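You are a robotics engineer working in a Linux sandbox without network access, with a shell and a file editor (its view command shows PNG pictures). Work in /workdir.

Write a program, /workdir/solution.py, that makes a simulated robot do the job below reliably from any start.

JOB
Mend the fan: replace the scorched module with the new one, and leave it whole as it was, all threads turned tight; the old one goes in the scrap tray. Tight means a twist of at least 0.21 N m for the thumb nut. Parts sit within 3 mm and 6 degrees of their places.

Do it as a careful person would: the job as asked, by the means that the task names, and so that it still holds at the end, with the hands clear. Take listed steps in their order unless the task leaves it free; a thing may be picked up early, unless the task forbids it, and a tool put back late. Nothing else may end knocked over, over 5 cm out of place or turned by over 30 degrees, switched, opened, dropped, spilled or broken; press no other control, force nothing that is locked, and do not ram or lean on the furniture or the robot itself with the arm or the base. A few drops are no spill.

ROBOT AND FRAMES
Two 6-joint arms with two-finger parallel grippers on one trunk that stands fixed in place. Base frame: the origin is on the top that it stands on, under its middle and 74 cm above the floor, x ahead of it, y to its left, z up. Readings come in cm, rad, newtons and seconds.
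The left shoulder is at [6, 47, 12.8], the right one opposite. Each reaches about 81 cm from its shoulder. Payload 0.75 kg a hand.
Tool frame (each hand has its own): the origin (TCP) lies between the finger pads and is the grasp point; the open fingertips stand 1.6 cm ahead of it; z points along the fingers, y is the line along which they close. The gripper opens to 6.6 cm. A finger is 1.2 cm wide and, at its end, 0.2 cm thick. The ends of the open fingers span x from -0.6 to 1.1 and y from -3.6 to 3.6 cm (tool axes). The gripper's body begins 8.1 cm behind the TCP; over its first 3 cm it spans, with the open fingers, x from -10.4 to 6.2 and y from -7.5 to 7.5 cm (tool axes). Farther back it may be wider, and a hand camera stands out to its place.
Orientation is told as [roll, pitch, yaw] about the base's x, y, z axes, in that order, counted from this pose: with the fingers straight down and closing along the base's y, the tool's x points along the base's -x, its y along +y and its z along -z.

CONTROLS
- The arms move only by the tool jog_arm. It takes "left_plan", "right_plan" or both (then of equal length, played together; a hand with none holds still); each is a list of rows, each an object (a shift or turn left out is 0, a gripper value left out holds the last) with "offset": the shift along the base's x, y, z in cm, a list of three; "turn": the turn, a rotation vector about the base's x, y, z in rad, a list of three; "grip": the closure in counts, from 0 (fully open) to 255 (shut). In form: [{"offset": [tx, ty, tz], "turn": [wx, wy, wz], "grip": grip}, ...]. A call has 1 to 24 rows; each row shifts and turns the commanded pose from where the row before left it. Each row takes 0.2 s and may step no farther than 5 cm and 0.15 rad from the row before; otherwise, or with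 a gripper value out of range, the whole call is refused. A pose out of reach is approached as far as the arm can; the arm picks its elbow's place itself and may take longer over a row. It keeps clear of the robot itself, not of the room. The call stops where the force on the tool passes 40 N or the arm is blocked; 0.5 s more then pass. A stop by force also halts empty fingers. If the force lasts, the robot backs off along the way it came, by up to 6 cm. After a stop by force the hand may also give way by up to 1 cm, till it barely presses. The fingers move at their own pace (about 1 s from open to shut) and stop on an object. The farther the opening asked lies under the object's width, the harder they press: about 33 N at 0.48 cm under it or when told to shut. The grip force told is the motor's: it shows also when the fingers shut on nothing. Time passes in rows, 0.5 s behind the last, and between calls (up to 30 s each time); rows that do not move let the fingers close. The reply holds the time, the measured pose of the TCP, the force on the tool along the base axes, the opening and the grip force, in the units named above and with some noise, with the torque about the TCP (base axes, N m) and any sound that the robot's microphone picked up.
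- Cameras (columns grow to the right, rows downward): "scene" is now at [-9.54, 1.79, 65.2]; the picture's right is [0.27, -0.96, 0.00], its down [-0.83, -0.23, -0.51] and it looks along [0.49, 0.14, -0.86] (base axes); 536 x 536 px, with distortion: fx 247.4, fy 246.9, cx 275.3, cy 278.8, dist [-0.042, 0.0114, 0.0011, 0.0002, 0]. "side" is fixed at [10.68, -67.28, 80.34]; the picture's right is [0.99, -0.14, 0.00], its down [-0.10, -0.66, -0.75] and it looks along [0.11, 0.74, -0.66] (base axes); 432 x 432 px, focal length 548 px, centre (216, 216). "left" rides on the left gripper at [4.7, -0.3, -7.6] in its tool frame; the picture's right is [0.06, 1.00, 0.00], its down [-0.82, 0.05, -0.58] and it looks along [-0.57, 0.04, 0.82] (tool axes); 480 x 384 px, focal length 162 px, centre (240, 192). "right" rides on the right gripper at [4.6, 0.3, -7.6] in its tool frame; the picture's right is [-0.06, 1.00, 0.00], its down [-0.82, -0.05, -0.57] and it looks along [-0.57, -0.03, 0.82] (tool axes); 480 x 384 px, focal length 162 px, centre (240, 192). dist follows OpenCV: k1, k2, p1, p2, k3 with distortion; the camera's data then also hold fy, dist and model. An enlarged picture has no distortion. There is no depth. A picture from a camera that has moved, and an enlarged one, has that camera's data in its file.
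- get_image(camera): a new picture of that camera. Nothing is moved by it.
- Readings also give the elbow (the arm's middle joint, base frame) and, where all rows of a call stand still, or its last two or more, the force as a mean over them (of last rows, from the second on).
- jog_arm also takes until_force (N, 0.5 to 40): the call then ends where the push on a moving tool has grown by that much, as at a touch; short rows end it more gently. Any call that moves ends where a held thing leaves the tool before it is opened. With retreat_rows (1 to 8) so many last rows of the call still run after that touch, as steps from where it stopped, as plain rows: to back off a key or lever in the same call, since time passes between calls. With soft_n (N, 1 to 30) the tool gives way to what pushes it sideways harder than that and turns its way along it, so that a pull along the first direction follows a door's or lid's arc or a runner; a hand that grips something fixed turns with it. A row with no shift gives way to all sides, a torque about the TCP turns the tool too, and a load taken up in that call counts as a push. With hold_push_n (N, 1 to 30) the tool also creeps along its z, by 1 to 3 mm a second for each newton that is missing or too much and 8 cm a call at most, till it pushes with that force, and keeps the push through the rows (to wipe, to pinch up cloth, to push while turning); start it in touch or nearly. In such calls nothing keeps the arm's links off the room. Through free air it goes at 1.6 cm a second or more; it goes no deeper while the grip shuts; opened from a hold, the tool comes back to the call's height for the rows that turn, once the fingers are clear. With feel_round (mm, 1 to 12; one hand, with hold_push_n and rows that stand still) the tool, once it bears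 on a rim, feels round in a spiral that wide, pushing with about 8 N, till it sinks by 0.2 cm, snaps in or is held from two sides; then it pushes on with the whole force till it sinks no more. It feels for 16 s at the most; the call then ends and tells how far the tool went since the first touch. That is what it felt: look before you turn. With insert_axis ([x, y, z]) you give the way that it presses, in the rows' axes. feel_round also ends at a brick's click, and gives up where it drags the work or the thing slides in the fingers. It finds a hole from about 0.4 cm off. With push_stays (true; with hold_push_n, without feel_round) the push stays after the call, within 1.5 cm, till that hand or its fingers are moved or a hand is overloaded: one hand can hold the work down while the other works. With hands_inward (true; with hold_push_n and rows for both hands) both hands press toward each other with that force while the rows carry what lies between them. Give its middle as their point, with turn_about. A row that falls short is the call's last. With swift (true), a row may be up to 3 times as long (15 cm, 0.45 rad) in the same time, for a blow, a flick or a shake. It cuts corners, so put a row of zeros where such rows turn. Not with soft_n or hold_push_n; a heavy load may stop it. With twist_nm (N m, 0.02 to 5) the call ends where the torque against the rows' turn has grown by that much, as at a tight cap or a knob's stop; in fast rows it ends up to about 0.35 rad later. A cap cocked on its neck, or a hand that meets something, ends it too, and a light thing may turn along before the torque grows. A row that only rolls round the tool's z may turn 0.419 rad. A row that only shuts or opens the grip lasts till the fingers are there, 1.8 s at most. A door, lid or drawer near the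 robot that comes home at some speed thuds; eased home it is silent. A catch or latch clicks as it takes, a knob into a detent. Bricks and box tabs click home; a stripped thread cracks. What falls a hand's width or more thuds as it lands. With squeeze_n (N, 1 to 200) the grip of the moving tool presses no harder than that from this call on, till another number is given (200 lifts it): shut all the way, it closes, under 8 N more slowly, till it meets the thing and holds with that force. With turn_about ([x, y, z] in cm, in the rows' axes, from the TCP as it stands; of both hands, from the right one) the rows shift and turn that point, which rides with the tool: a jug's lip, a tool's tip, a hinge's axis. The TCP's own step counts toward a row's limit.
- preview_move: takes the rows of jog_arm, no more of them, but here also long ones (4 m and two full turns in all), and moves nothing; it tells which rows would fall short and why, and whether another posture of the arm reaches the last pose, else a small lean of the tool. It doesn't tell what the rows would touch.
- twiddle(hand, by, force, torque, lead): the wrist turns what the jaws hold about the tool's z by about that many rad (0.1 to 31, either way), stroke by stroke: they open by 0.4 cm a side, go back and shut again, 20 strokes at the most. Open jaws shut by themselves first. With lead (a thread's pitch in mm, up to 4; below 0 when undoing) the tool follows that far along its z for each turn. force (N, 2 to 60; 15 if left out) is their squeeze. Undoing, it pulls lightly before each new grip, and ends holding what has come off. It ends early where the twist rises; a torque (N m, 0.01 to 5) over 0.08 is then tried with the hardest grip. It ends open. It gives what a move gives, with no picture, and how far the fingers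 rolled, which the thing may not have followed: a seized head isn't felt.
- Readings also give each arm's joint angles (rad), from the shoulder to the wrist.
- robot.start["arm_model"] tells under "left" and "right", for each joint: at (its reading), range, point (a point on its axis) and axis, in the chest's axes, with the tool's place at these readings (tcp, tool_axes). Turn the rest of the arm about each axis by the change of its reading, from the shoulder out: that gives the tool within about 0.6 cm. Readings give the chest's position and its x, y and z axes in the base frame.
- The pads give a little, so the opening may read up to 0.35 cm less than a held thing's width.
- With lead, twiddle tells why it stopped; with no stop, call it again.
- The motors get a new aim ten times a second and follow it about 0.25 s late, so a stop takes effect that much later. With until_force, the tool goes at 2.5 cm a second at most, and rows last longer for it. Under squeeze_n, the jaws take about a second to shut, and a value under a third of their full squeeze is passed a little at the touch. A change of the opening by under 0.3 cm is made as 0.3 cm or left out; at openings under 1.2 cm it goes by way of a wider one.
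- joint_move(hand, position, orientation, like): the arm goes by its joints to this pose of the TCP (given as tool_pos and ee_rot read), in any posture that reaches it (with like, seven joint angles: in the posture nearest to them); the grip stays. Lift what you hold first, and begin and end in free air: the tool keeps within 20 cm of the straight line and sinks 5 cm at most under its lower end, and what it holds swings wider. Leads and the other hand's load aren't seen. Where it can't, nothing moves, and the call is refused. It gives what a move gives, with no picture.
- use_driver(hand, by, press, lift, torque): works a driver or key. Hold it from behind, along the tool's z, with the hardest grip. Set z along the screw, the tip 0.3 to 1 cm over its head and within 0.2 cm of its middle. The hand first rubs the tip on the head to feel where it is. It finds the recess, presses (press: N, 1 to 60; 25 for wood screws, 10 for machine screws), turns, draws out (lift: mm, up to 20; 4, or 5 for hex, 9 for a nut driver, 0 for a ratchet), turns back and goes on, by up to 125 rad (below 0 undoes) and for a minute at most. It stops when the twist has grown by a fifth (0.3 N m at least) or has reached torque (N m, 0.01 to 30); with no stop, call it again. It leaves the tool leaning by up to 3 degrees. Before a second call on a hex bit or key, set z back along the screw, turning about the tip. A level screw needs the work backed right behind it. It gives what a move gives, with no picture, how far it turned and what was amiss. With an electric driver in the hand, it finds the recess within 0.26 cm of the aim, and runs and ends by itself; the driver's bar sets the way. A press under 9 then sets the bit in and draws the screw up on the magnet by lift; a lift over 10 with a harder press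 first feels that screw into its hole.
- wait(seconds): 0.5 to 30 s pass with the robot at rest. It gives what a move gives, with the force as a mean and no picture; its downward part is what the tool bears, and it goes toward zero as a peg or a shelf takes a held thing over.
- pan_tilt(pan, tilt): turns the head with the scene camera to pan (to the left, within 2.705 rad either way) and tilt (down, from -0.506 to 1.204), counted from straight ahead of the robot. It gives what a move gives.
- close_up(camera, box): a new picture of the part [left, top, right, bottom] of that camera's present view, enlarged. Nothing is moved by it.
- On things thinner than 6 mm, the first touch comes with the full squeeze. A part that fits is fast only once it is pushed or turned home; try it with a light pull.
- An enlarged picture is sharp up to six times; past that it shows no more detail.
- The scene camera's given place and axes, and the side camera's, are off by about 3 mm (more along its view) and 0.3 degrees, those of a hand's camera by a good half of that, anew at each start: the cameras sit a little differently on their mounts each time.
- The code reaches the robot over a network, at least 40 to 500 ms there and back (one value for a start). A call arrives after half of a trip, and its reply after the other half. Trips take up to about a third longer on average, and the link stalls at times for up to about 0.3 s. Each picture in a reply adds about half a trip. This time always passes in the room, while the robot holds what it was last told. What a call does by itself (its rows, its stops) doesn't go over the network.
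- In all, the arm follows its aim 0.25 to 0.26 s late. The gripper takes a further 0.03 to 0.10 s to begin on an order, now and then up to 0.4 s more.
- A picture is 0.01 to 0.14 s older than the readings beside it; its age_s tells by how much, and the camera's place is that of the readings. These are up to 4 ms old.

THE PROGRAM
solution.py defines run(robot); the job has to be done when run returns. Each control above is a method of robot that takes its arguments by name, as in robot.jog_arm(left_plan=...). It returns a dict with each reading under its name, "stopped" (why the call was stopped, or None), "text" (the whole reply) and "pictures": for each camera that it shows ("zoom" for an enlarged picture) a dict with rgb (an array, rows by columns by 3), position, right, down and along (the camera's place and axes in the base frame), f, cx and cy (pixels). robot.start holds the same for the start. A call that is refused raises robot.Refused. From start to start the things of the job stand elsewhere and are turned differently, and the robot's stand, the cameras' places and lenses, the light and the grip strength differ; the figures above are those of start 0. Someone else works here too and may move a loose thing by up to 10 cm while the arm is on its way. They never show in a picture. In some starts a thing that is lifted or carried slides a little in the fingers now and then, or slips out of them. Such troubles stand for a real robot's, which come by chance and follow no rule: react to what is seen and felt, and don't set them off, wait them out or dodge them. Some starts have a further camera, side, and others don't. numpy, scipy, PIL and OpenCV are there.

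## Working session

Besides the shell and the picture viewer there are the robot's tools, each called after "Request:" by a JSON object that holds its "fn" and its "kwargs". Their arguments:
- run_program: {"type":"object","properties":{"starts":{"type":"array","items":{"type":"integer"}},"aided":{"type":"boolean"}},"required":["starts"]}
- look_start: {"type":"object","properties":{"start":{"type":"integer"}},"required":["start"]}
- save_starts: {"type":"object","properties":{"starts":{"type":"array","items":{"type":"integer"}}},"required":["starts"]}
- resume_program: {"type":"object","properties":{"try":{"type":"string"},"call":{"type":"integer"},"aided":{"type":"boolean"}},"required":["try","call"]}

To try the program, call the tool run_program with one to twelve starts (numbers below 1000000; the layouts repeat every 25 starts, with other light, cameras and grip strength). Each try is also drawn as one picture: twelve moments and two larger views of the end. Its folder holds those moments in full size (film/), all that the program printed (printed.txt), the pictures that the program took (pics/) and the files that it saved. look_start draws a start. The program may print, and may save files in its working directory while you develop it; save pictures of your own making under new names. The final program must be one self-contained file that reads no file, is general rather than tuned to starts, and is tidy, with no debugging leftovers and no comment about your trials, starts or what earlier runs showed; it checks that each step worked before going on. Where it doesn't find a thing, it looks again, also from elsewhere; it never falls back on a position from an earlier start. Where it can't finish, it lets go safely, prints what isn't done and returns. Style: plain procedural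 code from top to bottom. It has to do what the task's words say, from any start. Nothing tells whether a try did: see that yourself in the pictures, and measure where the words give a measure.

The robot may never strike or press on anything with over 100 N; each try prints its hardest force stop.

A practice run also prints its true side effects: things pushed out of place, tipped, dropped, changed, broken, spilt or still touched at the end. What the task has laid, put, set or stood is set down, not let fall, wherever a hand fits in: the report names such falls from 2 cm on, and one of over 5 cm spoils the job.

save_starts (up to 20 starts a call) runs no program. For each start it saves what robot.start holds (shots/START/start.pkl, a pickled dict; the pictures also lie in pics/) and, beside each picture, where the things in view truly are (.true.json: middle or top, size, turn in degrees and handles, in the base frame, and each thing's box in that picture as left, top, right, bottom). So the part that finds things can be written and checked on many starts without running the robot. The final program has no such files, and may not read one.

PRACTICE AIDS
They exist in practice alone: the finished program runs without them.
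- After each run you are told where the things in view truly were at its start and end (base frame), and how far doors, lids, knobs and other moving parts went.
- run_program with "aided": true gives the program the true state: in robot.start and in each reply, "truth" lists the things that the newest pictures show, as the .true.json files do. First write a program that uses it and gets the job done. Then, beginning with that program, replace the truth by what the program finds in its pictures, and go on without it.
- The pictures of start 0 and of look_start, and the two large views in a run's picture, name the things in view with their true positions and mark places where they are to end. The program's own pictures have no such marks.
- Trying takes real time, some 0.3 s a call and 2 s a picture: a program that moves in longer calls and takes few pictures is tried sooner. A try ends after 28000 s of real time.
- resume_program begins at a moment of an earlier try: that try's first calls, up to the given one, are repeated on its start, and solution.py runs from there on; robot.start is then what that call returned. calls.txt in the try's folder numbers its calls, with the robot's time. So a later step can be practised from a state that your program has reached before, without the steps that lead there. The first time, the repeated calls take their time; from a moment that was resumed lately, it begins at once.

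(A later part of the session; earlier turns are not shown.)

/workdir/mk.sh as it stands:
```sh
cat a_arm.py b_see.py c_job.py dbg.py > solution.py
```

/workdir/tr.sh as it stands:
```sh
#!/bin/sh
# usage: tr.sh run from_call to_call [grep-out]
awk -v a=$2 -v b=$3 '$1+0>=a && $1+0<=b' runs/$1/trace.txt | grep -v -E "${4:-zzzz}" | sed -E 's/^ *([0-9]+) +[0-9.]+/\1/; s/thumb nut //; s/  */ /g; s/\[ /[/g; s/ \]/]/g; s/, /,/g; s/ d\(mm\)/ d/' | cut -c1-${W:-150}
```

```bash
cd /workdir && ./tr.sh 018_start0 700 740; awk '$1>=718' runs/018_start0/moves.txt | cut -c1-130 | sed 's/  */ /g'; for r in 16 7; do echo == $r; sed -n '/> screw_down/,$p' runs/018_start$r/trace.txt | grep -E "turn_nut|grasp|END|shift" | tail -8 | cut -c1-170 | sed 's/  */ /g; s/thumb nut //'; done
```

```text
702 < grasp w 2.96 tcp [31.79 16.03 13.59] F [1.2 -2.5 0.1] Tz -0.02 foot=[31.4,15.8,6.1]/-114.0 nut=[31.4,15.8,12.0]/85.0
706 STOP jog_arm stopped in row 4 (left hand): the torque grew by the amount asked; the commanded pose is now the measured one
706 < turn_nut True q6 2.39 seat 11.26 tcp [31.84 16.01 13.56] F [-0.2 1.6 0.5] Tz -0.15
713 fit#64 4 at [31.85 15.85 0.22] d [-1.76 -0.09 0.53] dyaw -0.2 tilt [0.12 0.1] sc 0.93 sh 0.86
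720 < grasp w 2.96 tcp [31.86 15.89 13.52] F [-2.8 2.8 1.] Tz 0.02 foot=[31.5,15.9,6.1]/-114.0 nut=[31.5,15.9,12.0]/69.0
726 < turn_nut False q6 -0.33 seat 11.25 tcp [32.01 15.8 13.07] F [-3.9 3.8 3.1] Tz 0.32
735 fit#65 4 at [31.73 15.67 -0.16] d [-1.13 -1.79 -3.78] dyaw 0.3 tilt [-0.6 0.08] sc 0.29 sh 0.23
737 fit#66 4 at [34.61 19.04 0.06] d [27.6 31.9 -1.53] dyaw 26.9 tilt [-0.32 0.17] sc 0.98 sh 0.83
737 PRINT Not done: the left arm cannot reach [34.6 19. 16.4]
740 END foot=[34.2,19.0,6.1]/-87.0 head=[32.4,18.9,9.0]/-86.0 nut=[34.2,19.0,12.0]/81.0 new=[34.2,19.0,6.5]/-177.0 sco=[13.4,28.8,0.7]/-56.0
718 838.2 jog_arm 1 d [ 0.11 0.09 -0.06] p [31.82 15.88 13.55] q6 0.335 F [ 0.2 -0.8 3.9] Tz 0.02 w 4.29
719 839.0 jog_arm 1 d [ 0.03 -0.03 0.03] p [31.86 15.9 13.55] q6 0.335 F [0. 0.3 4.2] Tz 0.03 w 4.29
720 840.2 jog_arm 1 d [0 0 0] p [31.86 15.89 13.52] q6 0.335 F [-2.8 2.8 1. ] Tz 0.02 w 2.96
721 841.1 jog_arm 1 d [ 0. 0. -0.6] p [31.86 15.88 13.51] q6 0.335 F [-0.2 0.4 16.5] Tz 0.08 w 2.96
722 841.9 jog_arm 1 d [ 0. 0. -0.24] p [31.87 15.87 13.51] q6 0.34 F [-1.4 1.5 18. ] Tz 0.08 w 2.96
723 842.7 jog_arm 1 d [ 0. 0. -0.17] p [31.91 15.84 13.5 ] q6 0.34 F [-1.8 2.6 20. ] Tz 0.1 w 2.96
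724 851.3 jog_arm 24 d [0 0 0] p [32.04 15.77 13.09] q6 -0.223 F [ 0.3 -2.8 13.1] Tz 0.39 w 2.93
725 852.8 jog_arm 4 d [0 0 0] p [32.04 15.77 13.07] q6 -0.318 F [-4. 1.3 9.1] Tz 0.44 w 2.93
726 853.6 jog_arm 1 d [0. 0. 0.31] p [32.01 15.8 13.07] q6 -0.333 F [-3.9 3.8 3.1] Tz 0.32 w 2.93
727 854.6 jog_arm 1 d [0 0 0] p [32.32 16.14 13. ] q6 -0.358 F [-3.4 4.2 3.2] Tz 0.03 w 4.52
728 855.4 jog_arm 1 d [0 0 0] p [32.32 16.14 13. ] q6 -0.358 F [-1.5 4.5 4. ] Tz 0.03 w 4.52
729 857.6 jog_arm 8 d [0 0 0] p [31.88 15.59 12.89] q6 2.677 F [ 1.6 -3.4 4.8] Tz -0.09 w 4.52
730 858.6 jog_arm 1 d [0.2 0.2 1.61] p [31.93 16.11 13.35] q6 2.749 F [-1. -1.1 -5.2] Tz -0.1 w 4.52
731 859.4 jog_arm 1 d [-0.25 -0.39 0.23] p [31.98 16.07 13.46] q6 2.735 F [ 0.4 0.5 -5.5] Tz -0.03 w 4.52
732 860.2 jog_arm 1 d [-0.08 -0.3 0.12] p [31.78 15.81 13.55] q6 2.735 F [ 1. 0.4 -3.5] Tz 0.06 w 4.52
733 861.1 jog_arm 1 d [0.23 0.17 0.02] p [31.94 15.82 13.65] q6 2.731 F [-0.3 -0.5 -4.2] Tz -0.01 w 4.52
734 861.9 jog_arm 1 d [-0.48 0.18 -0.5 ] p [31.82 15.86 13.47] q6 2.738 F [ 6.8 -8.2 1. ] Tz -0.05 w 4.52
736 863.7 jog_arm 4 d [ 0.16 -0.03 3.52] p [31.79 15.94 16.43] q6 2.724 F [ 0.4 -1.3 -5.8] Tz -0.02 w 4.52
738 866.4 jog_arm 8 d [-0.17 0.22 13.74] p [31.74 15.94 31.16] q6 2.693 F [-6.7 9.7 -7.7] Tz -0.07 w 4.52
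739 871.8 jog_arm 24 d [-1.78 21.8 -0.08] p [30.28 37.82 31.29] q6 0.728 F [ 6. -3.1 3.8] Tz 0.03 w 4.52
740 873.6 jog_arm 6 d [-0.4 5.37 -0.12] p [29.81 43.21 31.34] q6 0.159 F [ 6.4 -1.5 3.9] Tz 0.01 w 4.52
== 16
1243 2323.8 < grasp w 2.96 tcp [10.28 21.74 13.69] F [ 1.1 0.3 -0.5] Tz 0.0 foot=[11.5, 22.3, 6.1]/-173.0 nut=[11.5, 22.3, 12.0]/3.0
1246 2328.4 < turn_nut True q6 2.26 seat 11.26 tcp [10.38 21.37 13.7 ] F [0.6 0.9 0.5] Tz -0.17
1263 2349.0 < grasp w 2.96 tcp [10.34 21.45 13.46] F [-2. 7.4 0.6] Tz -0.01 foot=[11.5, 21.8, 6.1]/-175.0 nut=[11.5, 21.8, 12.0]/-16.0
1267 2359.7 < turn_nut True q6 -0.17 seat 11.26 tcp [10.41 21.03 13.23] F [-0.6 0.6 1.6] Tz -0.1
1268 2361.0 > shift_fan thumb nut
1284 2379.1 < grasp w 2.92 tcp [10.43 21.2 13.52] F [ 1.9 -7.2 0.3] Tz 0.04 foot=[11.6, 21.5, 6.1]/-175.0 nut=[11.6, 21.5, 12.0]/-27.0
1297 2394.4 < shift_fan foot=[11.0, 23.4, 6.1]/-165.0 head=[10.6, 25.1, 9.0]/-166.0 nut=[11.0, 23.4, 12.0]/-18.0 new=[11.0, 23.4, 6.5]/104.0 sco=[33.0, 25.4, 0.7]/-71.0
1304 2406.6 END foot=[11.0, 23.4, 6.1]/-165.0 head=[10.6, 25.1, 9.0]/-166.0 nut=[11.0, 23.4, 12.0]/-18.0 new=[11.0, 23.4, 6.5]/104.0 sco=[33.0, 25.4, 0.7]/-71.0
== 7
 939 1154.2 < grasp w 2.96 tcp [23.57 6.42 13.41] F [ 3. -7.3 9.8] Tz -0.01 foot=[23.7, 6.4, 6.1]/-165.0 nut=[23.7, 6.4, 12.0]/-14.0
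 941 1156.4 < turn_nut True q6 2.56 seat 11.27 tcp [23.6 6.42 13.41] F [-0.7 3.4 2.4] Tz -0.22
 952 1168.5 < grasp w 2.96 tcp [23.57 6.19 13.58] F [ 1. -4.1 -0.5] Tz 0.03 foot=[23.7, 6.4, 6.1]/-165.0 nut=[23.7, 6.4, 12.0]/-20.0
 956 1179.8 < turn_nut True q6 -0.11 seat 11.26 tcp [23.79 5.96 13.51] F [-1. 3.1 -1.4] Tz -0.09
 957 1180.9 > shift_fan thumb nut
 973 1196.4 < grasp w 2.92 tcp [23.74 6. 13.29] F [ 5.8 -14. 1.2] Tz -0.02 foot=[23.8, 6.2, 6.1]/-170.0 nut=[23.8, 6.2, 12.0]/-36.0
 985 1208.5 < shift_fan foot=[22.9, 8.5, 6.1]/-164.0 head=[22.4, 10.3, 9.0]/-165.0 nut=[22.9, 8.5, 12.0]/-30.0 new=[22.9, 8.6, 6.5]/-75.0 sco=[26.8, 35.9, 0.7]/132.0
 994 1221.0 END foot=[22.9, 8.5, 6.1]/-164.0 head=[22.4, 10.3, 9.0]/-165.0 nut=[22.9, 8.5, 12.0]/-30.0 new=[22.9, 8.6, 6.5]/-75.0 sco=[26.8, 35.9, 0.7]/132.0
```

```bash
cd /workdir && grep -h SOUND runs/018_*/trace.txt | cut -c1-200 | head -5; grep -E "> (take|put_on|screw|set_down|shift|recover)" runs/018_start16/trace.txt | awk '{printf "%s:%s ", $1, $4}'; echo; W=130 ./tr.sh 018_start16 440 1000 '> |lower|lift|recover' | awk 'NR<14 || NR%9==0' | head -32; echo == 7; n=$(grep STOP runs/018_start7/trace.txt | head -1 | awk '{print $1}'); W=200 ./tr.sh 018_start7 $((n-25)) $((n+60)) '> ' | head -24; echo == 4; W=130 ./tr.sh 018_start4 0 80;  tail -12 runs/018_start4/moves.txt | cut -c1-130 | sed 's/  */ /g'
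```

```text
207:set_down 232:take 258:set_down 278:take 321:set_down 340:take 368:put_on_stud 420:take 516:recover 517:take 623:recover 624:take 734:recover 735:take 841:recover 852:take 866:put_on_stud 919:take 941:put_on_stud 1014:recover 1014:put_on_stud 1095:screw_down 1268:shift_fan 
443 fit#42 2 at [31.95 55.16 -0.] d [-9.66 29.7 -0.03] dyaw -7.0 tilt [-0.01 -0.] sc 0.71 sh 0.31
449 < find fan head [32.91 52.19 0. 2.16]
454 fit#43 2 at [33.98 51.94 -0.] d [10.72 -2.5 -0.04] dyaw 2.6 tilt [-0. -0.] sc 0.11 sh 0.23
460 < find fan head [32.91 52.19 0. 2.16]
465 fit#44 2 at [32.34 55.15 -0.54] d [-5.72 29.56 -5.4] dyaw -23.5 tilt [0.08 0.02] sc 0.59 sh 0.26
471 < find fan head [32.91 52.19 0. 2.16]
476 fit#45 2 at [32.23 55.16 -0.56] d [-6.86 29.7 -5.55] dyaw -22.3 tilt [0.04 0.] sc 0.55 sh 0.20
482 < find fan head [32.91 52.19 0. 2.16]
487 fit#46 2 at [32.06 55.25 0.16] d [-8.54 30.59 1.65] dyaw -8.7 tilt [0. 0.01] sc 0.71 sh 0.30
493 < find fan head [32.91 52.19 0. 2.16]
498 fit#47 2 at [33.78 51.63 -0.11] d [8.72 -5.54 -1.13] dyaw -4.2 tilt [-0.01 0.01] sc 0.15 sh 0.20
504 < find fan head [32.91 52.19 0. 2.16]
510 fit#48 2 at [32.21 55.12 -0.95] d [-7.03 29.28 -9.46] dyaw -24.3 tilt [0.08 0.01] sc 0.66 sh 0.23
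534 fit#50 2 at [31.85 55.06 -0.19] d [-10.66 28.72 -1.92] dyaw -6.0 tilt [-0.01 0.] sc 0.70 sh 0.31
582 < find fan head [32.94 52.24 0. 2.16]
623 PRINT Trying again: the hand does not come into line with the fan head
672 fit#63 2 at [31.98 55.16 -0.03] d [-11.02 28.19 -0.27] dyaw -6.4 tilt [0.01 -0.02] sc 0.73 sh 0.37
723 < find fan head [32.89 52.21 0. 2.16]
769 < find fan head [33.09 52.31 0. 2.14]
819 fit#76 2 at [43.3 53.32 0.47] d [5.85 -10.65 4.69] dyaw 3.0 tilt [0.03 -0.] sc 0.19 sh 0.26
863 < grasp fan head w 5.37 tcp [35.51 59.97 4.04] F [2.4 0.8 -0.6] Tz 0.02 foot=[11.0,23.5,6.1]/-161.0 nut=[28.7,38.1,0.8]/47.0
924 fit#87 1 at [28.44 37.56 0.1] d [0.55 -2.2 0.41] dyaw -0.0 tilt [0.03 0.02] sc 1.00 sh 1.00
957 fit#93 3 at [9.67 22.9 0.24] d [-7.57 -4.17 2.38] dyaw 7.3 tilt [-0.01 0.03] sc 0.82 sh 0.68
982 fit#100 1 at [0. -0.02 -2.26] d [-0.18 0.06 0.13] dyaw -0.0 tilt [0.01 0.61] sc 1.00 sh 0.83
== 7
465 fit#41 2 at [1.58 22.78 0.14] d [0.25 -1.71 0.75] dyaw -0.3 tilt [-0.08 -0.02] sc 0.97 sh 1.00
467 fit#42 2 at [1.64 22.78 0.17] d [0.55 -0.01 0.25] dyaw 0.0 tilt [0.03 -0.05] sc 0.96 sh 1.00
474 fit#43 2 at [1.61 22.81 0.14] d [-0.23 0.31 -0.24] dyaw 0.0 tilt [0.02 -0.06] sc 0.93 sh 1.00
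481 < grasp fan head w 5.34 tcp [1.7 22.88 4.08] F [1. 4.6 2.] Tz 0.07 foot=[23.4,6.4,6.1]/-158.0 nut=[15.5,22.5,0.8]/-11.0
484 < lift side [-0.43 -0.21] tcp [1.57 22.79 5.59] F [-0.5 -1. -8.9] Tz -0.05
484 < take foot=[23.4,6.4,6.1]/-158.0 head=[0.0,23.3,3.8]/-95.0 nut=[15.5,22.5,0.8]/-11.0 new=[23.4,6.3,6.5]/-68.0 sco=[26.8,35.9,0.7]/132.0
486 STOP jog_arm stopped in row 9 (left hand): the held thing left the tool; the commanded pose is now the measured one
486 PRINT Trying again: stopped in row 9 (left hand): the held thing left the tool; the commanded pose is now the measured one
487 < lift side [0. 0.] tcp [10.44 16.23 18.46] F [-0.3 3. -2.5] Tz -0.03
492 < find fan head [7.69 19.91 0. -1.98]
492 < recover foot=[23.4,6.4,6.1]/-158.0 head=[6.1,20.9,2.2]/-112.0 nut=[15.5,22.5,0.8]/-11.0 new=[23.4,6.3,6.5]/-68.0 sco=[26.8,35.9,0.7]/132.0
497 fit#44 2 at [7.58 19.98 0.15] d [-1.07 0.78 1.49] dyaw -4.5 tilt [0. -0.03] sc 0.97 sh 1.00
499 fit#45 2 at [7.54 19.95 0.15] d [-0.46 -0.31 0.06] dyaw 0.0 tilt [0.01 0.01] sc 0.95 sh 0.97
506 fit#46 2 at [7.62 19.88 0.11] d [0.78 -0.71 -0.46] dyaw -0.1 tilt [0.01 -0.06] sc 0.93 sh 0.96
513 < grasp fan head w 5.34 tcp [7.7 19.89 4.1] F [-0.5 4.7 0.5] Tz 0.02 foot=[23.4,6.4,6.1]/-158.0 nut=[15.5,22.5,0.8]/-11.0
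516 < lift side [1.15 -0.01] tcp [7.73 19.88 5.61] F [-0.3 0.4 -8.8] Tz 0.04
516 < take foot=[23.4,6.4,6.1]/-158.0 head=[6.1,20.9,2.2]/-112.0 nut=[15.5,22.5,0.8]/-11.0 new=[23.4,6.3,6.5]/-68.0 sco=[26.8,35.9,0.7]/132.0
521 fit#47 2 at [0.15 -0. -3.86] d [1.49 -0. 1.42] dyaw -1.5 tilt [-0.01 0.25] sc 0.62 sh 0.37
522 fit#48 2 at [23.26 6.22 0.11] d [0.86 2.57 -0.36] dyaw 0.2 tilt [-0. -0.] sc 1.00 sh 1.00
527 fit#49 2 at [-0.01 0.2 -4.64] d [-0.13 1.95 -6.38] dyaw 0.1 tilt [0.01 0.83] sc 0.67 sh 0.41
528 fit#50 2 at [23.18 6.44 0.11] d [-0.83 2.21 0.06] dyaw -0.1 tilt [0. -0.] sc 1.00 sh 1.00
537 < lower left 1.31 side [0.19 -0.02] tcp [23.2 6.44 16.82] F [-3.3 5. -3.9] Tz -0.03
537 < lift side [0.19 -0.02] tcp [23.2 6.44 16.82] F [-3.3 5. -3.9] Tz -0.03
538 fit#51 2 at [-0.01 0.22 -4.47] d [-0.09 2.17 -4.7] dyaw -0.7 tilt [0. 0.39] sc 0.64 sh 0.32
== 4
7 < find fan [33.3 -0.1 0. 3.84]
13 < find new module [32.08 -13.5 0. 0.]
16 < find scrap tray [28.45 23.3 0. 1.73]
16 > calibrate fan
20 fit#0 2 at [-0.08 -0.01 0.18] d [-0.77 -0.14 1.84] dyaw -0.0 tilt [0. 0.] sc 0.93 sh 0.98
29 fit#1 4 at [33.1 -0.1 -0.19] d [-2.05 -0.03 -1.87] dyaw -0.9 tilt [0.85 0.55] sc 0.98 sh 0.94
37 fit#2 4 at [32.97 -0.13 -0.17] d [-1.3 -0.23 0.2] dyaw 0.1 tilt [0.08 -0.28] sc 1.00 sh 0.99
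47 fit#3 4 at [33.07 -0.21 -0.13] d [1. -0.86 0.39] dyaw -0.2 tilt [0.12 0.02] sc 0.94 sh 0.86
52 fit#4 4 at [33.07 -0.09 -0.2] d [0.05 1.26 -0.74] dyaw 0.0 tilt [0.03 0.01] sc 0.95 sh 0.97
52 < calibrate wrist [0.89 -0.59 0.25] mount [-0.3 0.42 1.74] [-0.03 0.13 -0.]
52 > shift_fan thumb nut
55 fit#5 4 at [33.02 -0.13 -0.22] d [-0.49 -0.44 -0.21] dyaw -0.0 tilt [0.04 0.02] sc 0.95 sh 0.97
59 fit#6 4 at [33.02 -0.15 -0.19] d [-0.04 -0.24 0.31] dyaw -0.0 tilt [0.07 -0.04] sc 1.00 sh 0.96
66 < grasp w 2.96 tcp [32.98 -0.37 13.14] F [-7.4 -12.3 -0.6] Tz 0.0 foot=[32.8,-0.1,6.1]/-140.0 nut=[32.8,-0.1,12.0]/-140.0
71 < lift side [0.2 -0.4] tcp [33. -0.41 13.89] F [7.9 15.1 -7.9] Tz -0.01
72 STOP jog_arm stopped in row 3 (right hand): the force on the tool passed its limit at 40 N (the readings are from after the sto
72 PRINT Not done: stopped in row 3 (right hand): the force on the tool passed its limit at 40 N (the readings are from after the 
74 STOP jog_arm stopped in row 3 (right hand): the force on the tool passed its limit at 40 N (the readings are from after the sto
74 PRINT line 189,in move
 play(hand,rows)
 ~~~~^^^^^^^^^^^^
 File "solution.py",line 1084,in play
 r = _play(hand,rows,**o); ok = not r
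 File "solution.py",line 159,in play
 raise Mishap(reply["stopped"])
<run_path>.Mishap: stopped in row 3 (right hand): the force on the tool passed its limit at 40 N (the readings are from after the 

74 END foot=[32.4,-1.0,9.2]/-141.0 head=[31.3,0.4,12.1]/-141.0 nut=[32.4,-0.8,15.1]/-141.0 new=[32.2,-13.6,1.7]/-92.0 sco=[32.4,-1
63 74.6 jog_arm 1 d [ 0.11 0.24 -0.05] p [32.99 -0.19 13.25] q6 0.0 F [ 6.8 13.1 1.4] Tz -0.05 w 4.4
64 75.4 jog_arm 1 d [ 0.15 0.1 -0.5 ] p [32.93 -0.03 13.35] q6 0.005 F [-4.2 -7. -3.9] Tz 0.01 w 4.4
65 76.2 jog_arm 1 d [ 0.08 -0.39 -0.61] p [32.93 -0.21 13.51] q6 0.003 F [1.5 4.3 2.8] Tz -0.01 w 4.4
66 78.1 jog_arm 1 d [0 0 0] p [32.98 -0.37 13.14] q6 -0.005 F [ -7.4 -12.3 -0.6] Tz 0.0 w 2.96
67 79.0 jog_arm 1 d [0.03 0.05 0.75] p [32.94 -0.44 13.31] q6 -0.005 F [-10.8 -18.4 -5.1] Tz -0.03 w 2.96
68 79.8 jog_arm 1 d [-0.03 -0.05 1.07] p [33.01 -0.3 13.14] q6 -0.005 F [13. 23.4 0.1] Tz -0.02 w 2.96
69 80.6 jog_arm 1 d [-0.12 -0.23 0.39] p [32.98 -0.4 13.14] q6 -0.007 F [13.4 24.1 0.4] Tz 0.01 w 2.96
70 81.4 jog_arm 1 d [0.09 0.19 0.83] p [33.02 -0.45 13.47] q6 -0.003 F [ 2.8 7.4 -11.9] Tz 0.08 w 2.96
71 82.3 jog_arm 1 d [-0.13 0.09 0.4 ] p [33. -0.41 13.89] q6 -0.003 F [ 7.9 15.1 -7.9] Tz -0.01 w 2.96
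72 83.3 jog_arm 3 d [-1.71 -2.43 -0.54] p [32.6 -0.95 13.08] q6 -0.003 F [ -9.4 -17. -6.9] Tz 0.0 w 2.96
73 85.1 jog_arm 6 d [0.01 0.02 4.35] p [32.68 -0.72 16.91] q6 -0.005 F [-10.9 -18.2 -12.3] Tz -0.04 w 2.94
74 86.2 jog_arm 6 d [-1.38 -2.42 12.49] p [32.6 -0.97 16.19] q6 -0.005 F [ -9.1 -16. -12.4] Tz 0.0 w 2.94
```

```bash
cd /workdir && sh mk.sh && wc -l a_arm.py b_see.py c_job.py dbg.py && cat a_arm.py
```

```text
  199 a_arm.py
  328 b_see.py
  527 c_job.py
   75 dbg.py
 1129 total
import cv2
import numpy as np
from scipy.ndimage import distance_transform_edt, gaussian_filter1d, map_coordinates, maximum_filter
from scipy.optimize import least_squares
from scipy.spatial.transform import Rotation

HANDS = ("left", "right")
UP = np.array([0.0, 0.0, 1.0])
FINGERS_DOWN = np.diag([-1.0, 1.0, -1.0])
REAL_JOINTS = [0, 1, 3, 4, 5, 6]
FRICTION_BAND = np.array([2.6, 10.0, 7.0, 3.2, 4.0, 3.2]) * 1e-3
FULL_OPENING = 6.6

state = {}


class GiveUp(Exception):
    """The job cannot go on."""


class Mishap(GiveUp):
    """A step has gone wrong, but may be tried again."""


# ---------------------------------------------------------------- geometry

def spin(angle):
    c, s = np.cos(angle), np.sin(angle)
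    return np.array([[c, -s, 0.0], [s, c, 0.0], [0.0, 0.0, 1.0]])


def matrix(rotvec):
    return cv2.Rodrigues(np.array(rotvec, float))[0]


def rotvec(mat):
    return Rotation.from_matrix(mat).as_rotvec()


def wrap(angle, period=2 * np.pi):
    return (angle + period / 2) % period - period / 2


def orthonormal(mat):
    u, _, v = np.linalg.svd(np.array(mat, float))
    return u @ v


# ---------------------------------------------------------------- arms

def call(name, **arguments):
    try:
        reply = getattr(state["robot"], name)(**arguments)
    except state["robot"].Refused as reason:
        raise Mishap(f"{name} was refused: {reason}")
    if "left_tool_pos" in reply:
        state["reading"] = reply
    return reply


def read(hand, name):
    return np.array(state["reading"][f"{hand}_{name}"], float)


def tool_pose(hand):
    return read(hand, "tool_pos"), Rotation.from_euler("xyz", read(hand, "ee_rot")).as_matrix() @ FINGERS_DOWN


def forward(hand, q):
    """Tool position, tool axes and Jacobian at the joint angles q."""
    arm = state[hand]
    turn, shift, points, axes = np.eye(3), np.zeros(3), [], []
    for point, axis, angle in zip(arm["points"], arm["axes"], q - arm["at"]):
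        points.append(turn @ point + shift)
        axes.append(turn @ axis)
        step = matrix(axis * angle)
        shift = shift + turn @ (point - step @ point)
        turn = turn @ step
    tcp = turn @ arm["tcp"] + shift
    axes = np.array(axes)
    return tcp, turn @ arm["tool_axes"], np.vstack([np.cross(axes, tcp - np.array(points)).T, axes.T])


def inverse(hand, position, axes):
    """Joint angles for a tool pose, or None where the arm cannot take it."""
    q = read(hand, "joint angles")[REAL_JOINTS]
    for _ in range(40):
        p, r, jacobian = forward(hand, q)
        step = np.linalg.lstsq(jacobian, np.r_[position - p, rotvec(axes @ r.T)], rcond=None)[0]
        q = q + step * min(1.0, 0.3 / max(np.abs(step).max(), 1e-9))
        if np.abs(step).max() < 1e-6:
            q[5] = wrap(q[5])
            low, high = state[hand]["range"].T
            return q if (q > low - 0.01).all() and (q < high + 0.01).all() else None
    return None


def joints(hand):
    q = inverse(hand, *tool_pose(hand))
    return read(hand, "joint angles")[REAL_JOINTS] if q is None else q


def wrist_axes(hand, q):
    """The axes of the three wrist joints as columns; their zero errors turn the tool away from its reading."""
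    return forward(hand, q)[2][3:, 3:]


def true_axes(hand, read_axes):
    return matrix(wrist_axes(hand, joints(hand)) @ state[hand]["wrist_error"]) @ read_axes


def set_up(robot):
    state.clear()
    state.update(robot=robot, reading=robot.start)
    chest = np.array(robot.start["chest position"], float)
    for hand in HANDS:
        model = robot.start["arm_model"][hand]
        axes = np.array(model["axis"], float)[REAL_JOINTS]
        position, tool_axes = tool_pose(hand)
        picture = robot.start["pictures"].get(hand) or call("get_image", camera=hand)["pictures"][hand]
        mount = (tool_axes.T @ (np.array(picture["position"]) - position),
                 orthonormal([picture["right"], picture["down"], picture["along"]]) @ tool_axes)
        state[hand] = {
            "at": np.array(model["at"])[REAL_JOINTS],
            "range": np.array(model["range"])[REAL_JOINTS],
            "points": np.array(model["point"])[REAL_JOINTS] + chest,
            "axes": axes / np.linalg.norm(axes, axis=1)[:, None],
            "tcp": np.array(model["tcp"]) + chest,
            "tool_axes": orthonormal(np.array(model["tool_axes"]).T),
            "aim": (position + UP, spin(read(hand, "ee_rot")[2]) @ FINGERS_DOWN),
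            "lean": np.zeros(6),
            "wrist_error": np.zeros(3),
            "told_mount": mount,
            "mount": mount,
            "lens": {"f": picture["f"], "centre": np.array([picture["cx"], picture["cy"]])},
            "held": None,
            "calibrated": False,
        }


def grips(hand, part):
    return abs(read(hand, "grip_width") - part["width"]) < 0.45


def play(hand, rows, **options):
    """Run rows on one arm, keeping track of the commanded pose and of where each joint lies in its friction band.

    Returns whether a twist that was asked for has ended the rows.
    """
    arm = state[hand]
    before, aimed = joints(hand), inverse(hand, *arm["aim"])
    for first in range(0, len(rows), 24):
        batch = rows[first:first + 24]
        reply = call("jog_arm", **{f"{hand}_plan": batch}, **options)
        if reply["stopped"]:
            position, axes = tool_pose(hand)
            arm["aim"] = (position + 0.7 * UP, matrix(-0.011 * forward(hand, joints(hand))[2][3:, 1]) @ axes)
            if "twist_nm" not in options:
                raise Mishap(reply["stopped"])
            return True
        for row in batch:
            arm["aim"] = (arm["aim"][0] + row.get("offset", 0.0), matrix(row.get("turn", [0, 0, 0])) @ arm["aim"][1])
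    went, aimed_now = joints(hand) - before, inverse(hand, *arm["aim"])
    if aimed is not None and aimed_now is not None:
        slack = np.clip(arm["lean"] + (aimed_now - aimed - went) / FRICTION_BAND, -1, 1)
        arm["lean"] = np.where(np.abs(went) > 0.003, np.sign(went), slack)
    if arm["held"] and not grips(hand, arm["held"]):
        raise Mishap(f"the {arm['held']['name']} has slipped")
    return False


def move(hand, position, axes, pace=2.0):
    """One straight move of the measured tool pose; joints that change direction are led through their friction band."""
    arm = state[hand]
    start_position, start_axes = arm["aim"]
    aimed, goal = inverse(hand, start_position, start_axes), inverse(hand, position, axes)
    if goal is None or aimed is None:
        raise GiveUp(f"the {hand} arm cannot reach {np.round(position, 1)}")
    change = goal - joints(hand)
    lean = np.where(np.abs(change) > 0.001, np.sign(change), arm["lean"])
    first = aimed + FRICTION_BAND * (lean - arm["lean"])
    ends = [forward(hand, q)[0] for q in (first, first + change)]
    count = int(np.ceil(max(np.linalg.norm(ends[1] - ends[0]) / pace, np.abs(change[[0, 5]]).sum() / 0.11, 1.0)))
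    rows, p, r = [], start_position, start_axes
    for share in np.arange(1, count + 1) / count:
        next_p, next_r = ends[0] + share * (ends[1] - ends[0]), forward(hand, first + share * change)[1]
        rows.append({"offset": (next_p - p).tolist(), "turn": rotvec(next_r @ r.T).tolist()})
        p, r = next_p, next_r
    play(hand, rows)


def settle(hand, position, axes, within=0.06):
    """Move gently, then correct until the readings are at the pose."""
    for _ in range(6):
        p, r = tool_pose(hand)
        off = position - p
        if np.hypot(*off[:2]) < within and abs(off[2]) < 2 * within and np.linalg.norm(rotvec(axes @ r.T)) < 0.12 * within:
            return
        move(hand, position, axes, 1.0)
```

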